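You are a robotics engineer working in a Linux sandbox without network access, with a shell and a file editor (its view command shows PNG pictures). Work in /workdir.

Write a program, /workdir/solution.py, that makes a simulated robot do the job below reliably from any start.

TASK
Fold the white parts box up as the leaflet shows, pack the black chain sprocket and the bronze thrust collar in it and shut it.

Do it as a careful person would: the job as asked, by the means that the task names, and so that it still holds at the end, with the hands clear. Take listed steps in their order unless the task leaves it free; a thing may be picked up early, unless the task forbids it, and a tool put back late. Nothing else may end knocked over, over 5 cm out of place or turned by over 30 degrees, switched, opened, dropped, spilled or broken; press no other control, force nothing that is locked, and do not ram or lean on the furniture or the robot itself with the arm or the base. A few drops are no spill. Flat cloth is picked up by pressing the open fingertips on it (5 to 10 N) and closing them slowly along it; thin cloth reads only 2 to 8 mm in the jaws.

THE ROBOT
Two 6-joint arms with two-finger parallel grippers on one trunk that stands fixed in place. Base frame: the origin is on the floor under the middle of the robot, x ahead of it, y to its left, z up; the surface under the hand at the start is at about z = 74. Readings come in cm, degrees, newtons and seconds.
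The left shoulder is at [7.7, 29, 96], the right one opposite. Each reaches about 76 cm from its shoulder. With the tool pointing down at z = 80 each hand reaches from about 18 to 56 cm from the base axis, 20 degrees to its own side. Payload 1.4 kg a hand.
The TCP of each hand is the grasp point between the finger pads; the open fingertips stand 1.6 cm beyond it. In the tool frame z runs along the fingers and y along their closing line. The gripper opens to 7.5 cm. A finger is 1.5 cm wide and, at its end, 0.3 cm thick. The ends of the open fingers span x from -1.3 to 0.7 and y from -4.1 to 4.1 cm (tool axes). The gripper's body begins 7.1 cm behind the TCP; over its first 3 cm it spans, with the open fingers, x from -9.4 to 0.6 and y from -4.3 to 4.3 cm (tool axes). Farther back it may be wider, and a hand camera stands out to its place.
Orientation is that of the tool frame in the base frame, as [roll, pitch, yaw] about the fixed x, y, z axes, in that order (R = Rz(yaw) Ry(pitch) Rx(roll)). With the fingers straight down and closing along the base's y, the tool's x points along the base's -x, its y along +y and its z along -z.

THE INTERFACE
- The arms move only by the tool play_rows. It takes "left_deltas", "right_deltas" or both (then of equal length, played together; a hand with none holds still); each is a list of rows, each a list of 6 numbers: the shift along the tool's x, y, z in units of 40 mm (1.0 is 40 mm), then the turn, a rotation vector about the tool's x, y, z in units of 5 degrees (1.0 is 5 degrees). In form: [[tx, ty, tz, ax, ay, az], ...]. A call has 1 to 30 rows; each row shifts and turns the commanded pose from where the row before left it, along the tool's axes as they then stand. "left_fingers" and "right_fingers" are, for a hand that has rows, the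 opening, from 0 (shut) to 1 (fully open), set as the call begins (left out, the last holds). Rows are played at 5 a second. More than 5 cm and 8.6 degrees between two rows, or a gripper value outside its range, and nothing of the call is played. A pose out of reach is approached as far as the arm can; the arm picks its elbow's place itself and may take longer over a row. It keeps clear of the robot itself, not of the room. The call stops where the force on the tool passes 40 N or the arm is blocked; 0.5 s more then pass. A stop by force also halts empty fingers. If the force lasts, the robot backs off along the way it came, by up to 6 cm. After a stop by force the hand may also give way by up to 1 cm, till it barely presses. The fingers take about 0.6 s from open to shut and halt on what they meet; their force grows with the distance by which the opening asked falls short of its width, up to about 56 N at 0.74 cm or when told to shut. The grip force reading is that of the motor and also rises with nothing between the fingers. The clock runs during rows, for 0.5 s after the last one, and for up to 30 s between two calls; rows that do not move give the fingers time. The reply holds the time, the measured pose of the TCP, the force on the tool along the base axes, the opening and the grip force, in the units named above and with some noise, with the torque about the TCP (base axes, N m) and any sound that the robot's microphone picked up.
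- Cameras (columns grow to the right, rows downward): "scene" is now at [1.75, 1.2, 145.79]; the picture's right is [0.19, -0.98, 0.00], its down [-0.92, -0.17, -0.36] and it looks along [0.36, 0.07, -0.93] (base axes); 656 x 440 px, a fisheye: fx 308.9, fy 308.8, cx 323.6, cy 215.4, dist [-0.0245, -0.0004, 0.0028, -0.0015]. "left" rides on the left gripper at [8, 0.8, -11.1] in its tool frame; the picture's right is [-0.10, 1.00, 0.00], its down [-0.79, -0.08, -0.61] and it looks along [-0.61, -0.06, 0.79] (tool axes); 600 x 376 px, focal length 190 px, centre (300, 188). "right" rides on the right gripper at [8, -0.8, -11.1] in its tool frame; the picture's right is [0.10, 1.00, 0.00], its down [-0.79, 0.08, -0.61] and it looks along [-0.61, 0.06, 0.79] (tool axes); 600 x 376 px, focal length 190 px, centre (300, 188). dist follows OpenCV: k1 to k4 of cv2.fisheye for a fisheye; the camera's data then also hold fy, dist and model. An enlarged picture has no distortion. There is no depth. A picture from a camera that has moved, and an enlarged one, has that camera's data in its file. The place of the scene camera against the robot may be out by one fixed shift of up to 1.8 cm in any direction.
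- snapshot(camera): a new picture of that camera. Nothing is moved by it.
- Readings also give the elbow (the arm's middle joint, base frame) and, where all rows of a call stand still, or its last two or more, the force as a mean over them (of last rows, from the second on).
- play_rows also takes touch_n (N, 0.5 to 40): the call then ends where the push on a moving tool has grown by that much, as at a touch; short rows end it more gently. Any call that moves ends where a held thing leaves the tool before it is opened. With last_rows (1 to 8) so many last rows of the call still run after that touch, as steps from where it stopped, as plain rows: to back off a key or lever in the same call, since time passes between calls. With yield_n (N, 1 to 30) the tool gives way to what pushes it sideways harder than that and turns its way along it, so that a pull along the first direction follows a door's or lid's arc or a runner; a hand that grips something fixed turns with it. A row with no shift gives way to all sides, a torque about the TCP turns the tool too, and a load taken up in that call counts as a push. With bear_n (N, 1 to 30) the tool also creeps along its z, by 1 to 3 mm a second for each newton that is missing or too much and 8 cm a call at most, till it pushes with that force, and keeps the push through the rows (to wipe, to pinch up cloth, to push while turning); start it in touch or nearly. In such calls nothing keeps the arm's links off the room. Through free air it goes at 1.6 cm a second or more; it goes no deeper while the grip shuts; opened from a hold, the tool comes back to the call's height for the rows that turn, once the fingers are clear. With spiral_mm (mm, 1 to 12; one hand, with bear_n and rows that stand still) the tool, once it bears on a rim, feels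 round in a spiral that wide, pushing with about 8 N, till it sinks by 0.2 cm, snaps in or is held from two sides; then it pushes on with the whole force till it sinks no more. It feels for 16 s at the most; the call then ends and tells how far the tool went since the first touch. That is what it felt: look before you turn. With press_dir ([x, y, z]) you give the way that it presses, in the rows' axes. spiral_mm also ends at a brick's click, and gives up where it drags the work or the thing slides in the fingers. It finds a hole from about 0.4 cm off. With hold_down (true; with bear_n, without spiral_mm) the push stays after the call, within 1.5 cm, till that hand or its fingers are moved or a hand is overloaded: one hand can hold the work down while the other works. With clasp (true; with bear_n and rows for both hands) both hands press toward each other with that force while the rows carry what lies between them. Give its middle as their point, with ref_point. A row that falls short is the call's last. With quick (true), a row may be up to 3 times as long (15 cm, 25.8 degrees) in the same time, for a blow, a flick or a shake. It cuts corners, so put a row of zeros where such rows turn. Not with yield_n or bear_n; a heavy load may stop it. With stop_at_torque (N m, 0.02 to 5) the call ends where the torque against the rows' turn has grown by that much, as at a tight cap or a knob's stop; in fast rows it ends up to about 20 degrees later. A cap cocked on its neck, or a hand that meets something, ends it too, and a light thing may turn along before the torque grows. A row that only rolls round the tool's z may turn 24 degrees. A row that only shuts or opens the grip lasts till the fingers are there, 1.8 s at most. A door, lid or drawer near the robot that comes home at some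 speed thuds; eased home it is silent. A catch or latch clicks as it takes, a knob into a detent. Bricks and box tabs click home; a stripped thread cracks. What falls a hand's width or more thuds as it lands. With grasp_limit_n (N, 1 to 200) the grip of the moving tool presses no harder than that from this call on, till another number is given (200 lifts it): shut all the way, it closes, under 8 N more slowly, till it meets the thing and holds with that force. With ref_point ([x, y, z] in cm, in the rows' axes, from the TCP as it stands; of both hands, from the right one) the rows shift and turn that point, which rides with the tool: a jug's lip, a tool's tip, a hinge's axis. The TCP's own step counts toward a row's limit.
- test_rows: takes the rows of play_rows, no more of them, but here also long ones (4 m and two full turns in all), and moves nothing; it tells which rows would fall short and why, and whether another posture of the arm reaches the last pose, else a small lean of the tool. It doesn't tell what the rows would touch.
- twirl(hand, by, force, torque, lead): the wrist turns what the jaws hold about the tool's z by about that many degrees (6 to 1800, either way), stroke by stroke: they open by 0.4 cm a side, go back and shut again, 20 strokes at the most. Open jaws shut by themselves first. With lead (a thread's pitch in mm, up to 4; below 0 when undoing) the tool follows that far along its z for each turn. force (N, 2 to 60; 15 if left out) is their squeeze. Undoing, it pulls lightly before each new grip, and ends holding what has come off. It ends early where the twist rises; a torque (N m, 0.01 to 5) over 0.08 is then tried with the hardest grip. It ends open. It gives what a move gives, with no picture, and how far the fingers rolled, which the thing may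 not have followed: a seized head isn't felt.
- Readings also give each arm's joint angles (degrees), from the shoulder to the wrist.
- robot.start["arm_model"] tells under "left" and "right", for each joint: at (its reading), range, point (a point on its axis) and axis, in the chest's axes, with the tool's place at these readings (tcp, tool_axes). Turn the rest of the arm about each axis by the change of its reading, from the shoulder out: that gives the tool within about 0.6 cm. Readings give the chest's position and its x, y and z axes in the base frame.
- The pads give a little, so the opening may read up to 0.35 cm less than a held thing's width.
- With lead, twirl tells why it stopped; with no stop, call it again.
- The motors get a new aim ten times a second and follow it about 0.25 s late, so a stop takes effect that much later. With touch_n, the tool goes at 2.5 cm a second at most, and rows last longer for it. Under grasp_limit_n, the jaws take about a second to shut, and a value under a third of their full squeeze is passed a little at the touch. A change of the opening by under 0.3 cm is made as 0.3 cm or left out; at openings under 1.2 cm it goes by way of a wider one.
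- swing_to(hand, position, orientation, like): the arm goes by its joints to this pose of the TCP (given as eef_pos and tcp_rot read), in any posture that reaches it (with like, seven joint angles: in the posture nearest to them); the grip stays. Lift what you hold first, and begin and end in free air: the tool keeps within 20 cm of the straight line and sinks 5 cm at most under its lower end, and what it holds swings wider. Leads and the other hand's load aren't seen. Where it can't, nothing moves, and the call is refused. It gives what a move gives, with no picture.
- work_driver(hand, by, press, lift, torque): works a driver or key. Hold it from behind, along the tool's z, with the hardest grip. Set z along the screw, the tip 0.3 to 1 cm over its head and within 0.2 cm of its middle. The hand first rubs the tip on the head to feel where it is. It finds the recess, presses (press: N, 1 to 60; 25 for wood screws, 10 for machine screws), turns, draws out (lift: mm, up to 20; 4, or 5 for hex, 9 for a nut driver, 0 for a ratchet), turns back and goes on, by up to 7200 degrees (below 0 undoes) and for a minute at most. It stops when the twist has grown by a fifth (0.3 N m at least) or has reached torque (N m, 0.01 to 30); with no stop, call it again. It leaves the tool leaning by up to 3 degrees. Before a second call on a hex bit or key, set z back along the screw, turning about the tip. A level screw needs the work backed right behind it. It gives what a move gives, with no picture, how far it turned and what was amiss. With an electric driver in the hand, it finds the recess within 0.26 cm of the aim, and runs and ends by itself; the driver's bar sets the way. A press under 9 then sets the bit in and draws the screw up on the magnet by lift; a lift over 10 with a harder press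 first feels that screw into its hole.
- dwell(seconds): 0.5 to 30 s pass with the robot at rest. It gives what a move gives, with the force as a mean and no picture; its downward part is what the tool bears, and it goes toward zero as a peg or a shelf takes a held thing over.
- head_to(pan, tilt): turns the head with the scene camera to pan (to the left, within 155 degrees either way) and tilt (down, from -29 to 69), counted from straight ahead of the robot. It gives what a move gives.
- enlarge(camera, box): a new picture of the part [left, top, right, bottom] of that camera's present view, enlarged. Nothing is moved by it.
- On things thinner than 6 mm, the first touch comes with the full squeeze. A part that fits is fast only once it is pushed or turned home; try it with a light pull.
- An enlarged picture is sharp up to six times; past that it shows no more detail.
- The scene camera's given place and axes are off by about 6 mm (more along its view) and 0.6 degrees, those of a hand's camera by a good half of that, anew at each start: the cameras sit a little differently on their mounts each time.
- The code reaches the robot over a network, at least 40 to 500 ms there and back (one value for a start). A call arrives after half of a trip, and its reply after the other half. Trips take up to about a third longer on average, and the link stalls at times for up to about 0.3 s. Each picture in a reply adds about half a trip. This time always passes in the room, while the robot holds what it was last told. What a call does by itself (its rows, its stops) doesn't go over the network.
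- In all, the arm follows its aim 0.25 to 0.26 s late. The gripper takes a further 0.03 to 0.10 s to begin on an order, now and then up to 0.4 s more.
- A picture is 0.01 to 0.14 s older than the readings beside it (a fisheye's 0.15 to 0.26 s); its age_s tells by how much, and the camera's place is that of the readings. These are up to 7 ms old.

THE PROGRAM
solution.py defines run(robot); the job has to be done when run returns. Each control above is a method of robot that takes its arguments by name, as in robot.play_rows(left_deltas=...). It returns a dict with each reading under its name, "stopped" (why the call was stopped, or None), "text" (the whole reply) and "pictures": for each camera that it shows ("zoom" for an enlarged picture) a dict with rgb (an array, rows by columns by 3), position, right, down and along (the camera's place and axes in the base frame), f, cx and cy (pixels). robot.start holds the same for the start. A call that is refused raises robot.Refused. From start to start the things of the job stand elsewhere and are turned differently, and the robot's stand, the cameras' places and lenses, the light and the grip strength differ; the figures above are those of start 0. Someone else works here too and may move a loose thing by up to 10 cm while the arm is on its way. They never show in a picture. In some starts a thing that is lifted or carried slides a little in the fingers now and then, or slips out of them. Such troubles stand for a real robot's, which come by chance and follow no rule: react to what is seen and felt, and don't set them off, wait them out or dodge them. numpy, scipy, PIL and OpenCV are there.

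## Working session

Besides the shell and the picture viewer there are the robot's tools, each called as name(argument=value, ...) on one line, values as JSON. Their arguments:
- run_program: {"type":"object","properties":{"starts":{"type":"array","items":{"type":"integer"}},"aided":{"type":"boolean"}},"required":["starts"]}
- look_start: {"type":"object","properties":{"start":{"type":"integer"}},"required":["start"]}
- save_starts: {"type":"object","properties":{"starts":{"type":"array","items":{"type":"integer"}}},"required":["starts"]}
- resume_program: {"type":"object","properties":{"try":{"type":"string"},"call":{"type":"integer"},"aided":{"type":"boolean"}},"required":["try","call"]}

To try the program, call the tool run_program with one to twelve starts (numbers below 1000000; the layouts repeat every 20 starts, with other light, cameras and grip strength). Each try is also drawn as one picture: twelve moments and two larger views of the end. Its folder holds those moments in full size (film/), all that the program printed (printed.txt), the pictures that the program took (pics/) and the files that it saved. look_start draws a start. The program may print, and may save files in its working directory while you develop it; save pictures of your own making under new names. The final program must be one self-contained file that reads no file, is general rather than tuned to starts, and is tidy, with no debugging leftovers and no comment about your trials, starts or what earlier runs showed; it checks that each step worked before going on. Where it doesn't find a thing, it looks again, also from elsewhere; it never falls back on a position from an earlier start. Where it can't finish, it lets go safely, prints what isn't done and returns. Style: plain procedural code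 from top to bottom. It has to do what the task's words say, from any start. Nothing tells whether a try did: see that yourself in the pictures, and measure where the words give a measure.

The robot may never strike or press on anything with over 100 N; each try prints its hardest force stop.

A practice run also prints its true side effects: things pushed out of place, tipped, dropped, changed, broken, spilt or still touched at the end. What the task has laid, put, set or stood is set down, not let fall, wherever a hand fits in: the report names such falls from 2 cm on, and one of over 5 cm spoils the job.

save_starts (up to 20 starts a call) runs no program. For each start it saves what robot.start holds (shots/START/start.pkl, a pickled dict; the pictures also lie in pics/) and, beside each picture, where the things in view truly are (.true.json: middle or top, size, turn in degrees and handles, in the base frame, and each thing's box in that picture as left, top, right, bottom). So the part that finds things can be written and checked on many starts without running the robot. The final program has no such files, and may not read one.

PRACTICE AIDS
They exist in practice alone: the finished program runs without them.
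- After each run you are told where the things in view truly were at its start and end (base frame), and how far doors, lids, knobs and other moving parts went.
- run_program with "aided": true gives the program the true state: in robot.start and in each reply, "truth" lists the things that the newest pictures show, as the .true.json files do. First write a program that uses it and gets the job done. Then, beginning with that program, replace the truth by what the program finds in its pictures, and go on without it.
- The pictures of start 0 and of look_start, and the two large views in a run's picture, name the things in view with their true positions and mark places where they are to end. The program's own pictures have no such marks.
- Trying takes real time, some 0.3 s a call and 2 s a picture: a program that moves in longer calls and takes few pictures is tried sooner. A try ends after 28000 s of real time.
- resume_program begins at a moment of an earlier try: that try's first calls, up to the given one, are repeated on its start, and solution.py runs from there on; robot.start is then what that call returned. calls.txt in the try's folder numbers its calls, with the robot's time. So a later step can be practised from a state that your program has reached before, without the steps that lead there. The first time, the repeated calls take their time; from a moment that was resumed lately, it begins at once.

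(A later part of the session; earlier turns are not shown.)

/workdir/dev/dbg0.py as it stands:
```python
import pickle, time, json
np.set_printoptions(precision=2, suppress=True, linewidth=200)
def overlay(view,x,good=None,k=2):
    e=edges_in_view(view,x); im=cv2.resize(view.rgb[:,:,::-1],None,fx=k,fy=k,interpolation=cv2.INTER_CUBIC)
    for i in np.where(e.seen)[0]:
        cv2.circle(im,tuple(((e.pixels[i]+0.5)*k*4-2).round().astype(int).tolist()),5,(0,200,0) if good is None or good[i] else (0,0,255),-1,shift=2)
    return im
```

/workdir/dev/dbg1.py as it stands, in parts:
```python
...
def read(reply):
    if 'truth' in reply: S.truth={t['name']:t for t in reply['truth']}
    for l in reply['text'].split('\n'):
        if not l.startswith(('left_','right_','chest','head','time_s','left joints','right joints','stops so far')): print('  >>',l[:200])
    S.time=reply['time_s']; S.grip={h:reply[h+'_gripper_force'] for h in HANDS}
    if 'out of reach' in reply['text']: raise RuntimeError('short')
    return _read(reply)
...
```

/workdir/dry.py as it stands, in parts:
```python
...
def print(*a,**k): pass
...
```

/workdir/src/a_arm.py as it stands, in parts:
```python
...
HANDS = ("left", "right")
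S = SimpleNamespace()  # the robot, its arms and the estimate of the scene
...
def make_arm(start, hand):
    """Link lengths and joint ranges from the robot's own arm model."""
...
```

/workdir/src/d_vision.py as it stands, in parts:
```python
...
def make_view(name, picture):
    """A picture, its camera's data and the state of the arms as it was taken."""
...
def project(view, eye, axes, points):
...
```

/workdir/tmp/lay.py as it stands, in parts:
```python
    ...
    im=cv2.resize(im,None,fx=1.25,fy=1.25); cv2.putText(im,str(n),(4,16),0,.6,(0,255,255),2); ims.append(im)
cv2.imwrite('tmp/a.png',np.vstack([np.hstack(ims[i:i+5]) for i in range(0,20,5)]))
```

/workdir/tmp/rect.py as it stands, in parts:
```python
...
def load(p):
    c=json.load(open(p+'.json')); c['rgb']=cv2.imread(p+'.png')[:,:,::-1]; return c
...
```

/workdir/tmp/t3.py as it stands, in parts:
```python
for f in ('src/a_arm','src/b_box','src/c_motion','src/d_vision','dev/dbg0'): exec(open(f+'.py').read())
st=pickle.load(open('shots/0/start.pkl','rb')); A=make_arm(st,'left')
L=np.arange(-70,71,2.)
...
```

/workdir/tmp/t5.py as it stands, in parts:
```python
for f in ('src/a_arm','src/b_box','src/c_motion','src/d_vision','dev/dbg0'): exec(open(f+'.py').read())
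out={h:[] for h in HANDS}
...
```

```bash
cd /workdir; cat tmp/lay.py; cat > tmp/t6.py <<'E'
for f in ('src/a_arm','src/b_box','src/c_motion','src/d_vision','dev/dbg0'): exec(open(f+'.py').read())
T=[]
for run,name in (('028_start0',None),('022_start6',None)):
    import glob
    f=sorted(glob.glob(f'runs/{run}/pics/*_scene.json'))[1]; j=json.load(open(f)); im=cv2.imread(f[:-4]+'png')
    print(j.keys())
    st=pickle.load(open('shots/0/start.pkl','rb')); S.arms={h:make_arm(st,h) for h in HANDS}; read(st)
    j['rgb']=im; v=make_view('scene',j)
    X,Y=np.meshgrid(np.arange(60,10,-.1),np.arange(55,-25,-.1),indexing='ij'); q=project(v,v.p,v.R,np.stack([X,Y,0*X+74],-1)).astype(np.float32)
    o=cv2.remap(im,q[...,0],q[...,1],cv2.INTER_CUBIC)
    for x in (20,25,30): cv2.line(o,(0,(60-x)*10),(60,(60-x)*10),(0,0,255)); cv2.putText(o,str(x),(62,(60-x)*10),0,.5,(0,0,255))
    T.append(o)
cv2.imwrite('tmp/a.png',np.hstack(T))
E
python3 tmp/t6.py
```

```text
import sys,json
for f in ('k0','v0'): exec(open(f'dev/{f}.py').read())
ims=[]
for n in range(20):
    st=pickle.load(open(f'shots/{n}/start.pkl','rb')); c=camera(st['pictures']['scene'])
    X,Y=np.meshgrid(np.arange(90,0,-0.5),np.arange(70,-60,-0.5),indexing='ij'); q=project(c,np.stack([X,Y,X*0+74],-1)).astype(np.float32)
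    im=cv2.remap(c['rgb'],q[...,0],q[...,1],cv2.INTER_LINEAR)[...,::-1].copy()
    for x in range(10,90,10): cv2.line(im,(0,(90-x)*2),(260,(90-x)*2),(0,0,255) if x in(20,50) else (90,90,90),1) if x in (20,50) else cv2.line(im,(0,(90-x)*2),(6,(90-x)*2),(0,255,255),1)
    for y in range(-50,70,10): cv2.line(im,((70-y)*2,170),((70-y)*2,180 if y else 0),(0,255,255),1)
    im=cv2.resize(im,None,fx=1.25,fy=1.25); cv2.putText(im,str(n),(4,16),0,.6,(0,255,255),2); ims.append(im)
cv2.imwrite('tmp/a.png',np.vstack([np.hstack(ims[i:i+5]) for i in range(0,20,5)]))
dict_keys(['position', 'right', 'down', 'along', 'f', 'cx', 'cy', 'fy', 'dist', 'model', 'age_s'])
dict_keys(['position', 'right', 'down', 'along', 'f', 'cx', 'cy', 'fy', 'dist', 'model', 'age_s'])
```

View /workdir/tmp/a.png

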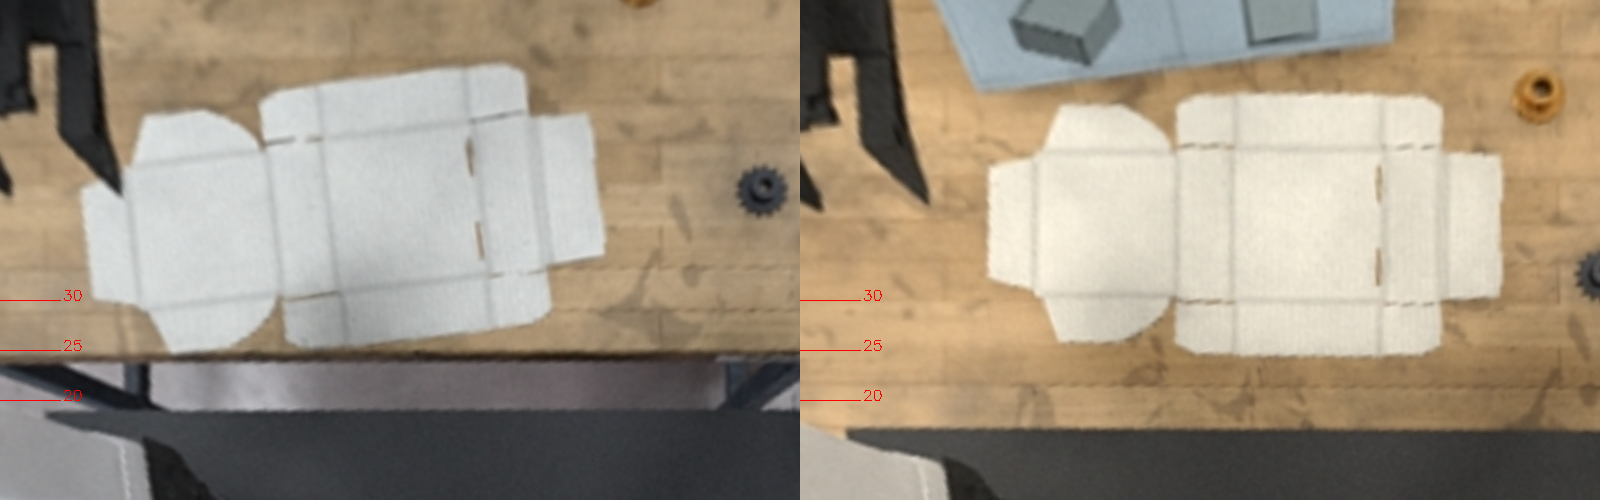

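```bash
cd /workdir; ls; cat src/a_arm.py src/b_box.py
```

```text
b.sh
dev
dry.py
mont.py
pics
runs
shots
solution.py
src
start0
tmp
"""Folds the white parts box, packs the sprocket and the collar in it and shuts it.

Lengths are in cm. The box frame has its origin on the table under the middle of the
box's floor, u across the box, v towards the lid and w up.
"""
from types import SimpleNamespace

import cv2
import numpy as np
from scipy.ndimage import map_coordinates
from scipy.spatial.transform import Rotation

TABLE = 74.0
HANDS = ("left", "right")
S = SimpleNamespace()  # the robot, its arms and the estimate of the scene


class Failed(Exception):
    """A step that can't be finished."""


# ---------------------------------------------------------------- arm geometry

JOINTS = [0, 1, 3, 4, 5, 6]  # the real joints among the seven that are read
OPEN = 7.5


def spin(axis, angle):
    """Rotation about x, y or z (0, 1, 2) by an angle or an array of angles."""
    R = np.zeros(np.shape(angle) + (3, 3))
    i, j = (axis + 1) % 3, (axis + 2) % 3
    R[..., axis, axis] = 1
    R[..., i, i] = R[..., j, j] = np.cos(angle)
    R[..., j, i] = np.sin(angle)
    R[..., i, j] = -np.sin(angle)
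    return R


def matrix(vector):
    return Rotation.from_rotvec(vector).as_matrix()


def rotvec(R):
    return Rotation.from_matrix(R).as_rotvec()


def norm(vectors):
    return np.linalg.norm(vectors, axis=-1)


def make_arm(start, hand):
    """Link lengths and joint ranges from the robot's own arm model."""
    model = start["arm_model"][hand]
    point, axis = np.array(model["point"])[JOINTS], np.array(model["axis"])[JOINTS]
    at = np.radians(model["at"])[JOINTS]
    wrist = point[5] + (point[4] - point[5]) @ axis[5] * axis[5]
    fore = point[3] - point[2]
    return SimpleNamespace(
        hand=hand,
        sign=axis[0, 2],
        base=np.r_[point[0, :2], point[1, 2]] + np.round(start["chest position"], 1),
        links=np.array([norm((point[1] - point[0])[:2]), norm(point[2] - point[1]),
                        norm(fore), norm(wrist - point[3])]),
        bend=at[1] + at[2] - np.arctan2(norm(fore[:2]), fore[2]),
        wrist=np.array(model["tool_axes"]) @ (wrist - model["tcp"]),
        limits=np.radians(model["range"])[JOINTS])


def forward(arm, q):
    """The joints' points and axes, the TCP and the tool's axes for joint angles q (..., 6)."""
    q1, q2, q3, q4, q5, q6 = np.moveaxis(q, -1, 0)
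    plane = spin(2, arm.sign * q1)
    points = [arm.base + 0 * plane[..., 0]]
    for length, pitch in zip(arm.links, (np.pi / 2, q2, q2 + q3 - arm.bend, q2 + q3 + q4)):
        points.append(points[-1] + length * (plane @ spin(1, pitch))[..., 2])
    pitched = plane @ spin(1, q2 + q3 + q4)
    R = pitched @ spin(0, arm.sign * (q5 - np.pi / 2)) @ spin(2, arm.sign * q6)
    axes = [arm.sign * plane[..., 2], plane[..., 1], plane[..., 1], plane[..., 1],
            arm.sign * pitched[..., 0], arm.sign * R[..., 2]]
    return np.stack(points + points[-1:], -2), np.stack(axes, -2), points[-1] - R @ arm.wrist, R


def inverse(arm, p, R):
    """Joint angles for TCP poses, without regard to the joints' ranges."""
    shoulder, upper, fore, drop = arm.links
    W = p + R @ arm.wrist - arm.base
    azimuth = np.arctan2(W[..., 1], W[..., 0])
    M = spin(2, -azimuth) @ R
    pitch = np.arctan2(M[..., 0, 2], M[..., 2, 2]) % (2 * np.pi)
    r = norm(W[..., :2]) - shoulder - drop * np.sin(pitch)
    z = W[..., 2] - drop * np.cos(pitch)
    elbow = np.arccos(np.clip((r * r + z * z - upper ** 2 - fore ** 2) / (2 * upper * fore), -1, 1))
    q2 = np.arctan2(r, z) - np.arctan2(fore * np.sin(elbow), upper + fore * np.cos(elbow))
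    q3 = elbow + arm.bend
    return np.stack([arm.sign * azimuth, q2, q3, pitch - q2 - q3,
                     np.pi / 2 - arm.sign * np.arcsin(M[..., 1, 2]),
                     arm.sign * np.arctan2(M[..., 1, 0], M[..., 1, 1])], -1)


def slack(arm, q):
    """How far (degrees) the joints are from their stops and the elbow from being stretched."""
    room = np.minimum(q - arm.limits[:, 0], arm.limits[:, 1] - q).min(-1)
    return np.degrees(np.minimum(room, q[..., 2] - arm.bend - 0.25))


def sag(arm, q):
    """By how much the links hang off the motors' angles under their weight."""
    points, axes, p, R = forward(arm, q)
    tool = p + R @ [-4.4, 0, -10]
    loads = np.stack([tool, points[..., 3, :], tool, tool, tool, tool], -2)
    torque = (np.cross(loads - points, [0, 0, -0.01]) * axes).sum(-1)
    return np.radians([0, 3, 0, 8.5, 6, 0]) * torque


def balls(arm, q, opening):
    """Spheres (x, y, z, radius) that fill out the gripper, the wrist and the arm."""
    finger = [(0.05, 0.12, 1.2, 0.45), (0.1, 0.3, -1, 0.6), (-2, 0.3, -1, 0.6), (-0.2, 0.6, -3.5, 0.9),
              (-2.2, 0.6, -3.5, 0.9), (-4.2, 0.6, -3.5, 0.9), (-0.5, 1.2, -6, 1.2), (-3.2, 1.2, -6, 1.2),
              (-5.8, 1.2, -6, 1.2), (-8.4, 1.2, -6.4, 1.2)]
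    tool = [(x, side * (opening / 2 + y), z, r) for x, y, z, r in finger for side in (1, -1)]
    tool += [(x, y, -8.6, 1.5) for x in (-8.2, -5.7, -3.2, -0.7) for y in (-3.4, 0, 3.4)]
    tool += [(-4.4, 0, z, 3.2) for z in (-11, -14, -17)]
    tool = np.array(tool + [(8.7, 0, -12, 1.8), (1.5, 0, -12.3, 0.6), (4.5, 0, -12.3, 0.6)])
    points, axes, p, R = forward(arm, q)
    shoulder, elbow, knuckle, wrist = np.moveaxis(points[..., 1:5, :], -2, 0)
    centres = [wrist - 2.4 * arm.sign * axes[..., 4, :], (wrist + knuckle) / 2]
    centres += [elbow + (knuckle - elbow) * t for t in np.linspace(0, 1, 7)]
    centres += [shoulder + (elbow - shoulder) * t for t in (0.3, 0.5, 0.7, 0.85)]
    centres = np.concatenate([p[..., None, :] + tool[:, :3] @ np.swapaxes(R, -1, -2),
                              np.stack(centres, -2)], -2)
    return centres, np.r_[tool[:, 3], 3.0, 3.0, [3.5] * 11]


# ---------------------------------------------------------------- the blank

HALF_CARD = 0.15


def mirrored(half):
    return half + [(-u, v) for u, v in reversed(half)]


def make_panels():
    """Each panel: its parent, a point on its crease, the way it lies from there, its outline."""
    panels = {
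        "floor": (None, (0, 0), (0, 1), mirrored([(7.65, -7.65), (7.65, 7.65)])),
        "front": ("floor", (0, -7.65), (0, -1), mirrored([(7.82, -13.19), (7.82, -7.65)])),
        "top": ("front", (0, -13.19), (0, -1), mirrored([(7.45, -13.84), (7.45, -13.19)])),
        "inner": ("top", (0, -13.84), (0, -1), mirrored([(7.1, -19.2), (7.42, -13.84)])),
        "back": ("floor", (0, 7.65), (0, 1), mirrored([(7.66, 7.65), (7.66, 13.14)])),
        "lid": ("back", (0, 13.14), (0, 1), mirrored([(7.25, 13.14), (7.25, 27.49)])),
        "flap": ("lid", (0, 27.49), (0, 1), mirrored([(6.76, 27.49), (5.56, 32.2)]))}
    side = [(7.65, -7.35), (13.17, -7.35), (13.17, 7.35), (7.65, 7.35)]
    ear = [(8.0, 7.35), (12.98, 7.35), (12.98, 11.33), (11.98, 13.35), (8.0, 13.35)]
    wing = [(7.22, 13.84), (8.14, 14.04), (9.23, 14.77), (10.57, 16.43), (11.9, 19.0), (11.9, 25.05),
            (7.22, 26.89)]
    for s in (-1, 1):
        panels["side", s] = ("floor", (s * 7.65, 0), (s, 0), np.array(side)[::s] * (s, 1))
        panels["wing", s] = ("lid", (s * 7.22, 0), (s, 0), np.array(wing)[::s] * (s, 1))
        for t in (-1, 1):
            panels["ear", s, t] = (("side", s), (0, t * 7.35), (0, t), np.array(ear)[::s * t] * (s, t))
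    return panels


PANELS = make_panels()
NAMES = list(PANELS)


def lineage(name):
    return [] if name is None else [name] + lineage(PANELS[name][0])


MOVES = np.array([[crease in lineage(name) for crease in NAMES] for name in NAMES])


def cut_edges(step=0.5):
    """Points along the panels' free edges, their outward normals and their panels."""
    points, normals, owners = [], [], []
    for k, (name, (_, _, _, outline)) in enumerate(PANELS.items()):
        creases = [PANELS[other][1:3] for other in NAMES[1:] if name in (other, PANELS[other][0])]
        for a, b in zip(np.array(outline), np.roll(outline, -1, axis=0)):
            length = norm(b - a)
            if length < 1 or any(max(abs((a - at) @ out), abs((b - at) @ out)) < 0.1 for at, out in creases):
                continue
            count = int(length / step)
            for t in (np.arange(count) + 0.8) / (count + 0.6):
                u, v = a + (b - a) * t
                tab = name == "inner" and v < -19.19 and 2.2 < abs(u) < 6.1
                if not tab or 2.8 < abs(u) < 5.5:
                    points.append([u, v - 0.3 * tab, 0])
                    normals.append([(b - a)[1] / length, (a - b)[0] / length, 0])
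                    owners.append(k)
    return np.array(points), np.array(normals), np.array(owners)


EDGE, EDGE_OUT, EDGE_PANEL = cut_edges()

# The estimate: the box's x, y and yaw, its creases' angles, each arm's joint offsets and camera
# mount, the scene camera's mount, and the play of the joints in the newest picture.
POSE = slice(0, 3)
CREASES = slice(3, 17)
MOUNT = {"left": slice(17, 29), "right": slice(29, 41), "scene": slice(41, 47)}
PLAY = slice(47, 53)
SLOT = {name: 2 + k for k, name in enumerate(NAMES)}


def angle(name):
    return np.degrees(S.x[SLOT[name]])


def panel_frames(x):
    """For each panel, the rotation and shift from the flat blank to the room, and its crease."""
    turns, shifts = [spin(2, x[2])], [np.array([x[0], x[1], TABLE + HALF_CARD])]
    axes, pivots = [np.array([0, 0, 1.0])], [shifts[0]]
    for name in NAMES[1:]:
        parent, at, out, _ = PANELS[name]
        R, t = turns[NAMES.index(parent)], shifts[NAMES.index(parent)]
        at, axis = np.array([*at, 0]), np.array([out[1], -out[0], 0.0])
        fold = spin(int(out[0] != 0), x[SLOT[name]] * axis.sum())
        turns.append(R @ fold)
        shifts.append(t + R @ (at - fold @ at))
        axes.append(R @ axis)
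        pivots.append(t + R @ at)
    return np.array(turns), np.array(shifts), np.array(axes), np.array(pivots)
```

```bash
cd /workdir; cat src/c_motion.py src/e_fold.py; cat b.sh; cat dev/dbg1.py
```

```text
# ---------------------------------------------------------------- moving the arms

LAG_UP = np.radians([0.42, 1.12, 0.85, 1.25, 1.1, 0.9])  # how far friction makes the joints trail
LAG_DOWN = np.radians([0.45, 1.45, 1.05, 1.3, 1.1, 1.0])
BACKLASH = np.array([0.42, 0.08, 0.04, 0.03, 0.13, 0.07])  # the links trail by this share of it again
STIFFNESS = np.array([70, 80, 80, 10, 10, 10]) * 100.0  # N cm per radian
DOWN = np.diag([-1.0, 1, -1])
TIP = np.array([0.05, 0, 1.6])  # between the fingertips, in the tool frame


def other(arm):
    return S.arms[HANDS[arm.hand == "left"]]


def read(reply):
    """Takes in the readings of a reply."""
    for hand, arm in S.arms.items():
        R = Rotation.from_euler("xyz", reply[hand + "_tcp_rot"], degrees=True).as_matrix()
        arm.q = inverse(arm, np.array(reply[hand + "_eef_pos"]), R)
        arm.opening, arm.felt = reply[hand + "_opening"], np.array(reply[hand + "_force"])
        if reply["stopped"] or not hasattr(arm, "sent"):
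            arm.sent = arm.aim = arm.q
            arm.lag, arm.trim, arm.force = np.zeros(6), np.zeros(6), np.zeros(3)
    return reply


def to_room(points, R):
    """Poses in the box frame as poses in the room."""
    turn = spin(2, S.x[2])
    return np.array(points, float) @ turn.T + [S.x[0], S.x[1], TABLE], turn @ R


def aims_for(arm, points, R, at=TIP):
    """The joint readings at which the tool's point `at` truly is at these poses in the room."""
    q = inverse(arm, points - R @ at, R)
    return q - S.x[MOUNT[arm.hand]][:6] - sag(arm, q)


def pose_at(arm, aim, at=TIP):
    _, _, p, R = forward(arm, link_angles(arm, aim, 0, S.x))
    return p + R @ at, R


def where(arm, at=TIP):
    """Where a point of the tool is now, in the box frame."""
    _, _, p, R = forward(arm, link_angles(arm, arm.q, arm.sent - arm.q, S.x))
    return (p + R @ at - [S.x[0], S.x[1], TABLE]) @ spin(2, S.x[2])


def straight(start, poses, speed, turn_speed):
    """A pose for each row along straight lines from start through these poses."""
    points, turns = [], []
    for (p0, R0), (p1, R1) in zip([start] + poses, poses):
        turn = rotvec(R0.T @ R1)
        count = int(max(norm(p1 - p0) / speed, np.degrees(norm(turn)) / turn_speed) * 5) + 1
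        shares = np.arange(1, count + 1)[:, None] / count
        points.append(p0 + (p1 - p0) * shares)
        turns.append(R0 @ matrix(turn * shares))
    return np.concatenate(points), np.concatenate(turns)


def play(arm, aims, opening=None, force=None, at=TIP, **options):
    """Runs the joints through these aims, leading them by their lag and by the force to be given."""
    start_force = arm.force
    arm.force = start_force if force is None else spin(2, S.x[2]) @ force
    rows, (_, _, p0, R0) = [], forward(arm, arm.sent)
    for k, aim in enumerate(aims):
        points, axes, p, R = forward(arm, aim)
        push = start_force + (arm.force - start_force) * (k + 1) / len(aims)
        give = np.cross(axes, p + R @ at - points) @ push / STIFFNESS
        arm.lag = np.clip(arm.lag + 12 * (aim - arm.aim), -LAG_DOWN, LAG_UP)
        arm.trim = arm.trim * np.exp(-2 * norm(aim - arm.aim))
        arm.aim, arm.sent = aim, np.clip(aim + arm.lag * (1 + BACKLASH) + arm.trim + give, *arm.limits.T)
        for p1, R1 in zip(*straight((p0, R0), [forward(arm, arm.sent)[2:]], 24, 42)):
            rows.append(np.r_[(p1 - p0) @ R0 / 4, np.degrees(rotvec(R0.T @ R1)) / 5].tolist())
            p0, R0 = p1, R1
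    if opening is not None:
        options[arm.hand + "_fingers"] = float(np.clip(opening / OPEN, 0, 1))
    for k in range(0, len(rows), 30):
        reply = read(S.robot.play_rows(**{arm.hand + "_deltas": rows[k:k + 30]}, **options))
        if reply["stopped"]:
            return False
    return True


def move(arm, poses, at=TIP, speed=8, turn_speed=30, rows=0, **options):
    """Takes the tool's point `at` through poses of the box frame, in at least so many rows."""
    way = straight(pose_at(arm, arm.aim, at), [to_room(*pose) for pose in poses], speed, turn_speed)
    aims = list(aims_for(arm, *way, at))
    return play(arm, aims + aims[-1:] * max(1, rows - len(aims)), at=at, **options)


def settle(arm, tolerance=0.12):
    """In free air, works off what friction has left between the tool and its aim."""
    for _ in range(4):
        aim = arm.aim + BACKLASH * np.clip(arm.sent - arm.q, -0.03, 0.03)
        (p0, R0), (p1, R1) = pose_at(arm, arm.q), pose_at(arm, aim)
        if norm(p1 - p0) < tolerance and norm(rotvec(R0.T @ R1)) < 0.012:
            return
        miss = np.where(abs(aim - arm.q) > 0.0015, aim - arm.q, 0)
        lag = np.select([miss > 0, miss < 0], [LAG_UP, -LAG_DOWN], arm.lag)
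        arm.trim, arm.lag = arm.trim + np.clip(miss, -0.01, 0.01) * (lag == arm.lag), lag
        play(arm, [arm.aim] * 2)


def swing(arm, aim):
    """Goes there by the robot's own means, which also sets the commanded pose anew."""
    _, _, p, R = forward(arm, aim)
    read(S.robot.swing_to(hand=arm.hand, position=p.tolist(), like=np.insert(np.degrees(aim), 2, 0).tolist(),
                          orientation=Rotation.from_matrix(R).as_euler("xyz", degrees=True).tolist()))
    arm.sent, arm.aim, arm.trim, arm.force = aim, arm.q, np.zeros(6), np.zeros(3)
    arm.lag = np.clip(aim - arm.q, -LAG_DOWN, LAG_UP)


def glide(arm, aim, **options):
    """Goes there through free air, all joints turning evenly."""
    distance = norm(forward(arm, aim)[2] - forward(arm, arm.aim)[2])
    count = int(max(distance / 4, np.degrees(abs(aim - arm.aim).max()) / 7)) + 1
    return play(arm, list(np.linspace(arm.aim, aim, count + 1)[1:]) + [aim], force=np.zeros(3), **options)


def pointing(heading, lean=0, towards=0):
    """The tool pointing down, its camera towards heading, its top leaning that way (degrees)."""
    axis = spin(2, np.radians(towards))[:, 1]
    return matrix(axis * np.radians(lean)) @ spin(2, np.radians(heading + 180)) @ DOWN


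# ---------------------------------------------------------------- folding flaps that lie on the table

def crease_work(arm, name, heading, along=0):
    """The plane across a crease that an arm works in, its camera to one side along the crease."""
    _, at, out, outline = PANELS[name]
    out = np.array([*out, 0.0])
    origin = np.array([*at, HALF_CARD]) + abs(out[[1, 0, 2]]) * along
    return SimpleNamespace(arm=arm, name=name, heading=heading, origin=origin, out=out,
                           length=((np.array(outline) - at) @ out[:2]).max(),
                           outward=np.sign(pointing(heading)[:, 1] @ out))


def in_plane(work, out, up, lean):
    """The pose that far out from the crease and up from it, the tool leaning inwards."""
    inwards = np.degrees(np.arctan2(-work.out[1], -work.out[0]))
    return work.origin + work.out * out + [0, 0, up], pointing(work.heading, lean, inwards)


def on_flap(work, radius, degrees, lean):
    return in_plane(work, radius * np.cos(np.radians(degrees)), radius * np.sin(np.radians(degrees)), lean)


def outer_tip(work, opening):
    return TIP + [0, work.outward * opening / 2, 0]
#!/bin/bash
# dev build: all parts + debugging aids + stdin
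cd /workdir; cat src/[a-y]_*.py dev/dbg0.py dev/dbg1.py - > solution.py
LOG=[]
_read=read
def read(reply):
    if 'truth' in reply: S.truth={t['name']:t for t in reply['truth']}
    for l in reply['text'].split('\n'):
        if not l.startswith(('left_','right_','chest','head','time_s','left joints','right joints','stops so far')): print('  >>',l[:200])
    S.time=reply['time_s']; S.grip={h:reply[h+'_gripper_force'] for h in HANDS}
    if 'out of reach' in reply['text']: raise RuntimeError('short')
    return _read(reply)
TN={'front':'front wall','top':'wall top','inner':'inner wall','back':'back wall','lid':'lid','flap':'lid flap'}
for s,a in ((-1,'left'),(1,'right')):
    TN['side',s]=a+' side'; TN['wing',s]=a+' lid wing'; TN['ear',s,-1]=a+' front ear'; TN['ear',s,1]=a+' back ear'
def short(n): return n if isinstance(n,str) else n[0][0]+''.join('-+'[k>0] for k in n[1:])
def true_x():
    x=S.x.copy(); T=getattr(S,'truth',{}); b=T.get('white parts box')
    if b: x[:3]=b['centre'][0],b['centre'][1],np.radians(b['yaw'])
    for n,t in TN.items():
        if 'white parts box '+t in T: x[SLOT[n]]=np.radians(T['white parts box '+t]['now'])
    return x
def state():
    T=getattr(S,'truth',{}); b=T.get('white parts box')
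    return ' '.join(f"{short(n)}={T['white parts box '+t]['now']:.0f}" for n,t in TN.items() if 'white parts box '+t in T and abs(T['white parts box '+t]['now'])>1.5)+(f" B{b['centre']},{b['yaw']:.0f},{b['tilt']}" if b else '')
def say(tag,arm=None,at=TIP):
    print(f'{S.time:.0f}',tag,*(() if arm is None else (arm.hand[0],where(arm,at),'aim',(pose_at(arm,arm.aim,at)[0]-[S.x[0],S.x[1],TABLE])@spin(2,S.x[2]),'F',arm.felt.round(),'op',arm.opening)),state())
def savelog(): pickle.dump((S.arms,LOG),open('log.pkl','wb'))
def alook(arm,reaches=(8,5,3,2),pin=False,quiet=False):
    r=S.robot.snapshot(camera=arm.hand); S.truth={t['name']:t for t in r['truth']}; v=make_view(arm.hand,r['pictures'][arm.hand]); xt=true_x()
    if not pin:
        if abs(xt-S.x)[:2].max()>0.4 or abs(xt-S.x)[2]>0.03: S.x[:3]=xt[:3]
        S.x[CREASES]=xt[CREASES]; loosen(POSE,[.3,.3,.02]); loosen(CREASES,0.02)
    forget_play(); w=where(arm)
    if pin: fit_fingertips(v)
    x0=S.x.copy()
    LOG.append((v,x0,S.cov.copy(),xt))
    S.x,S.cov,seen,good=fit(v,S.x,S.x,S.cov,reaches); d=S.x-xt
    if not quiet: print('  look',arm.hand[0],good.sum(),seen.sum(),'dpose',d[:2],np.degrees(d[2]).round(1),'tip',where(arm)-w,{short(n):round(np.degrees(d[SLOT[n]]),1) for n in NAMES[1:] if abs(d[SLOT[n]])>0.025})
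def park(arm): return inverse(arm,np.array([30,-35*arm.sign,97.]),DOWN)
def aim_box(arm,p,R,at=TIP): return aims_for(arm,*to_room(p,R),at)
def zoom(cen=(0,0,3),size=110):
    if not hasattr(S,'scene'): S.scene=make_view('scene',S.robot.snapshot(camera='scene')['pictures']['scene'])
    q=project(S.scene,S.scene.p,S.scene.R,to_room(cen,np.eye(3))[0])
    r=S.robot.enlarge(camera='scene',box=[int(q[0]-size/2),int(q[1]-size/2),int(q[0]+size/2),int(q[1]+size/2)])
    S.truth={t['name']:t for t in r['truth']}
def begin(robot,hands=HANDS):
    S.robot=robot; S.arms={h:make_arm(robot.start,h) for h in HANDS}; read(robot.start); start_estimate(0,0,0)
    for arm in S.arms.values(): swing(arm,park(arm))
    read(robot.head_to(pan=10,tilt=62)); r=robot.snapshot(camera='scene'); S.scene=make_view('scene',r['pictures']['scene']); S.truth={t['name']:t for t in r['truth']}
    S.x=true_x(); S.cov[POSE,POSE]=np.diag([.03,.03,.004])**2
    for h in hands:
        arm=S.arms[h]; s=-arm.sign
        for k,(p,R) in enumerate([([-4,4*s,12],pointing(180)),([-2,8*s,9],pointing(180-s*70,15,0)),([0,-2*s,9],pointing(180+s*40,20,90*s)),([-4,6*s,6],pointing(180-s*90,20,180))]):
            glide(arm,aim_box(arm,p,R),opening=OPEN); alook(arm,(24,16,10,6,3,2),pin=True,quiet=k in(1,2))
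        print("mount",S.x[MOUNT[h]][6:9],np.degrees(S.x[MOUNT[h]][9:]),np.degrees(S.x[MOUNT[h]][:6]))
        glide(arm,park(arm))
JLOG=[]
_play=play
def play(arm,aims,**k):
    q0=arm.q; s0=arm.sent; r=_play(arm,aims,**k); JLOG.append((arm.hand,np.array(aims),q0,s0,arm.sent,arm.q,arm.lag,arm.force)); return r
def savej(): pickle.dump(JLOG,open('j.pkl','wb'))
```

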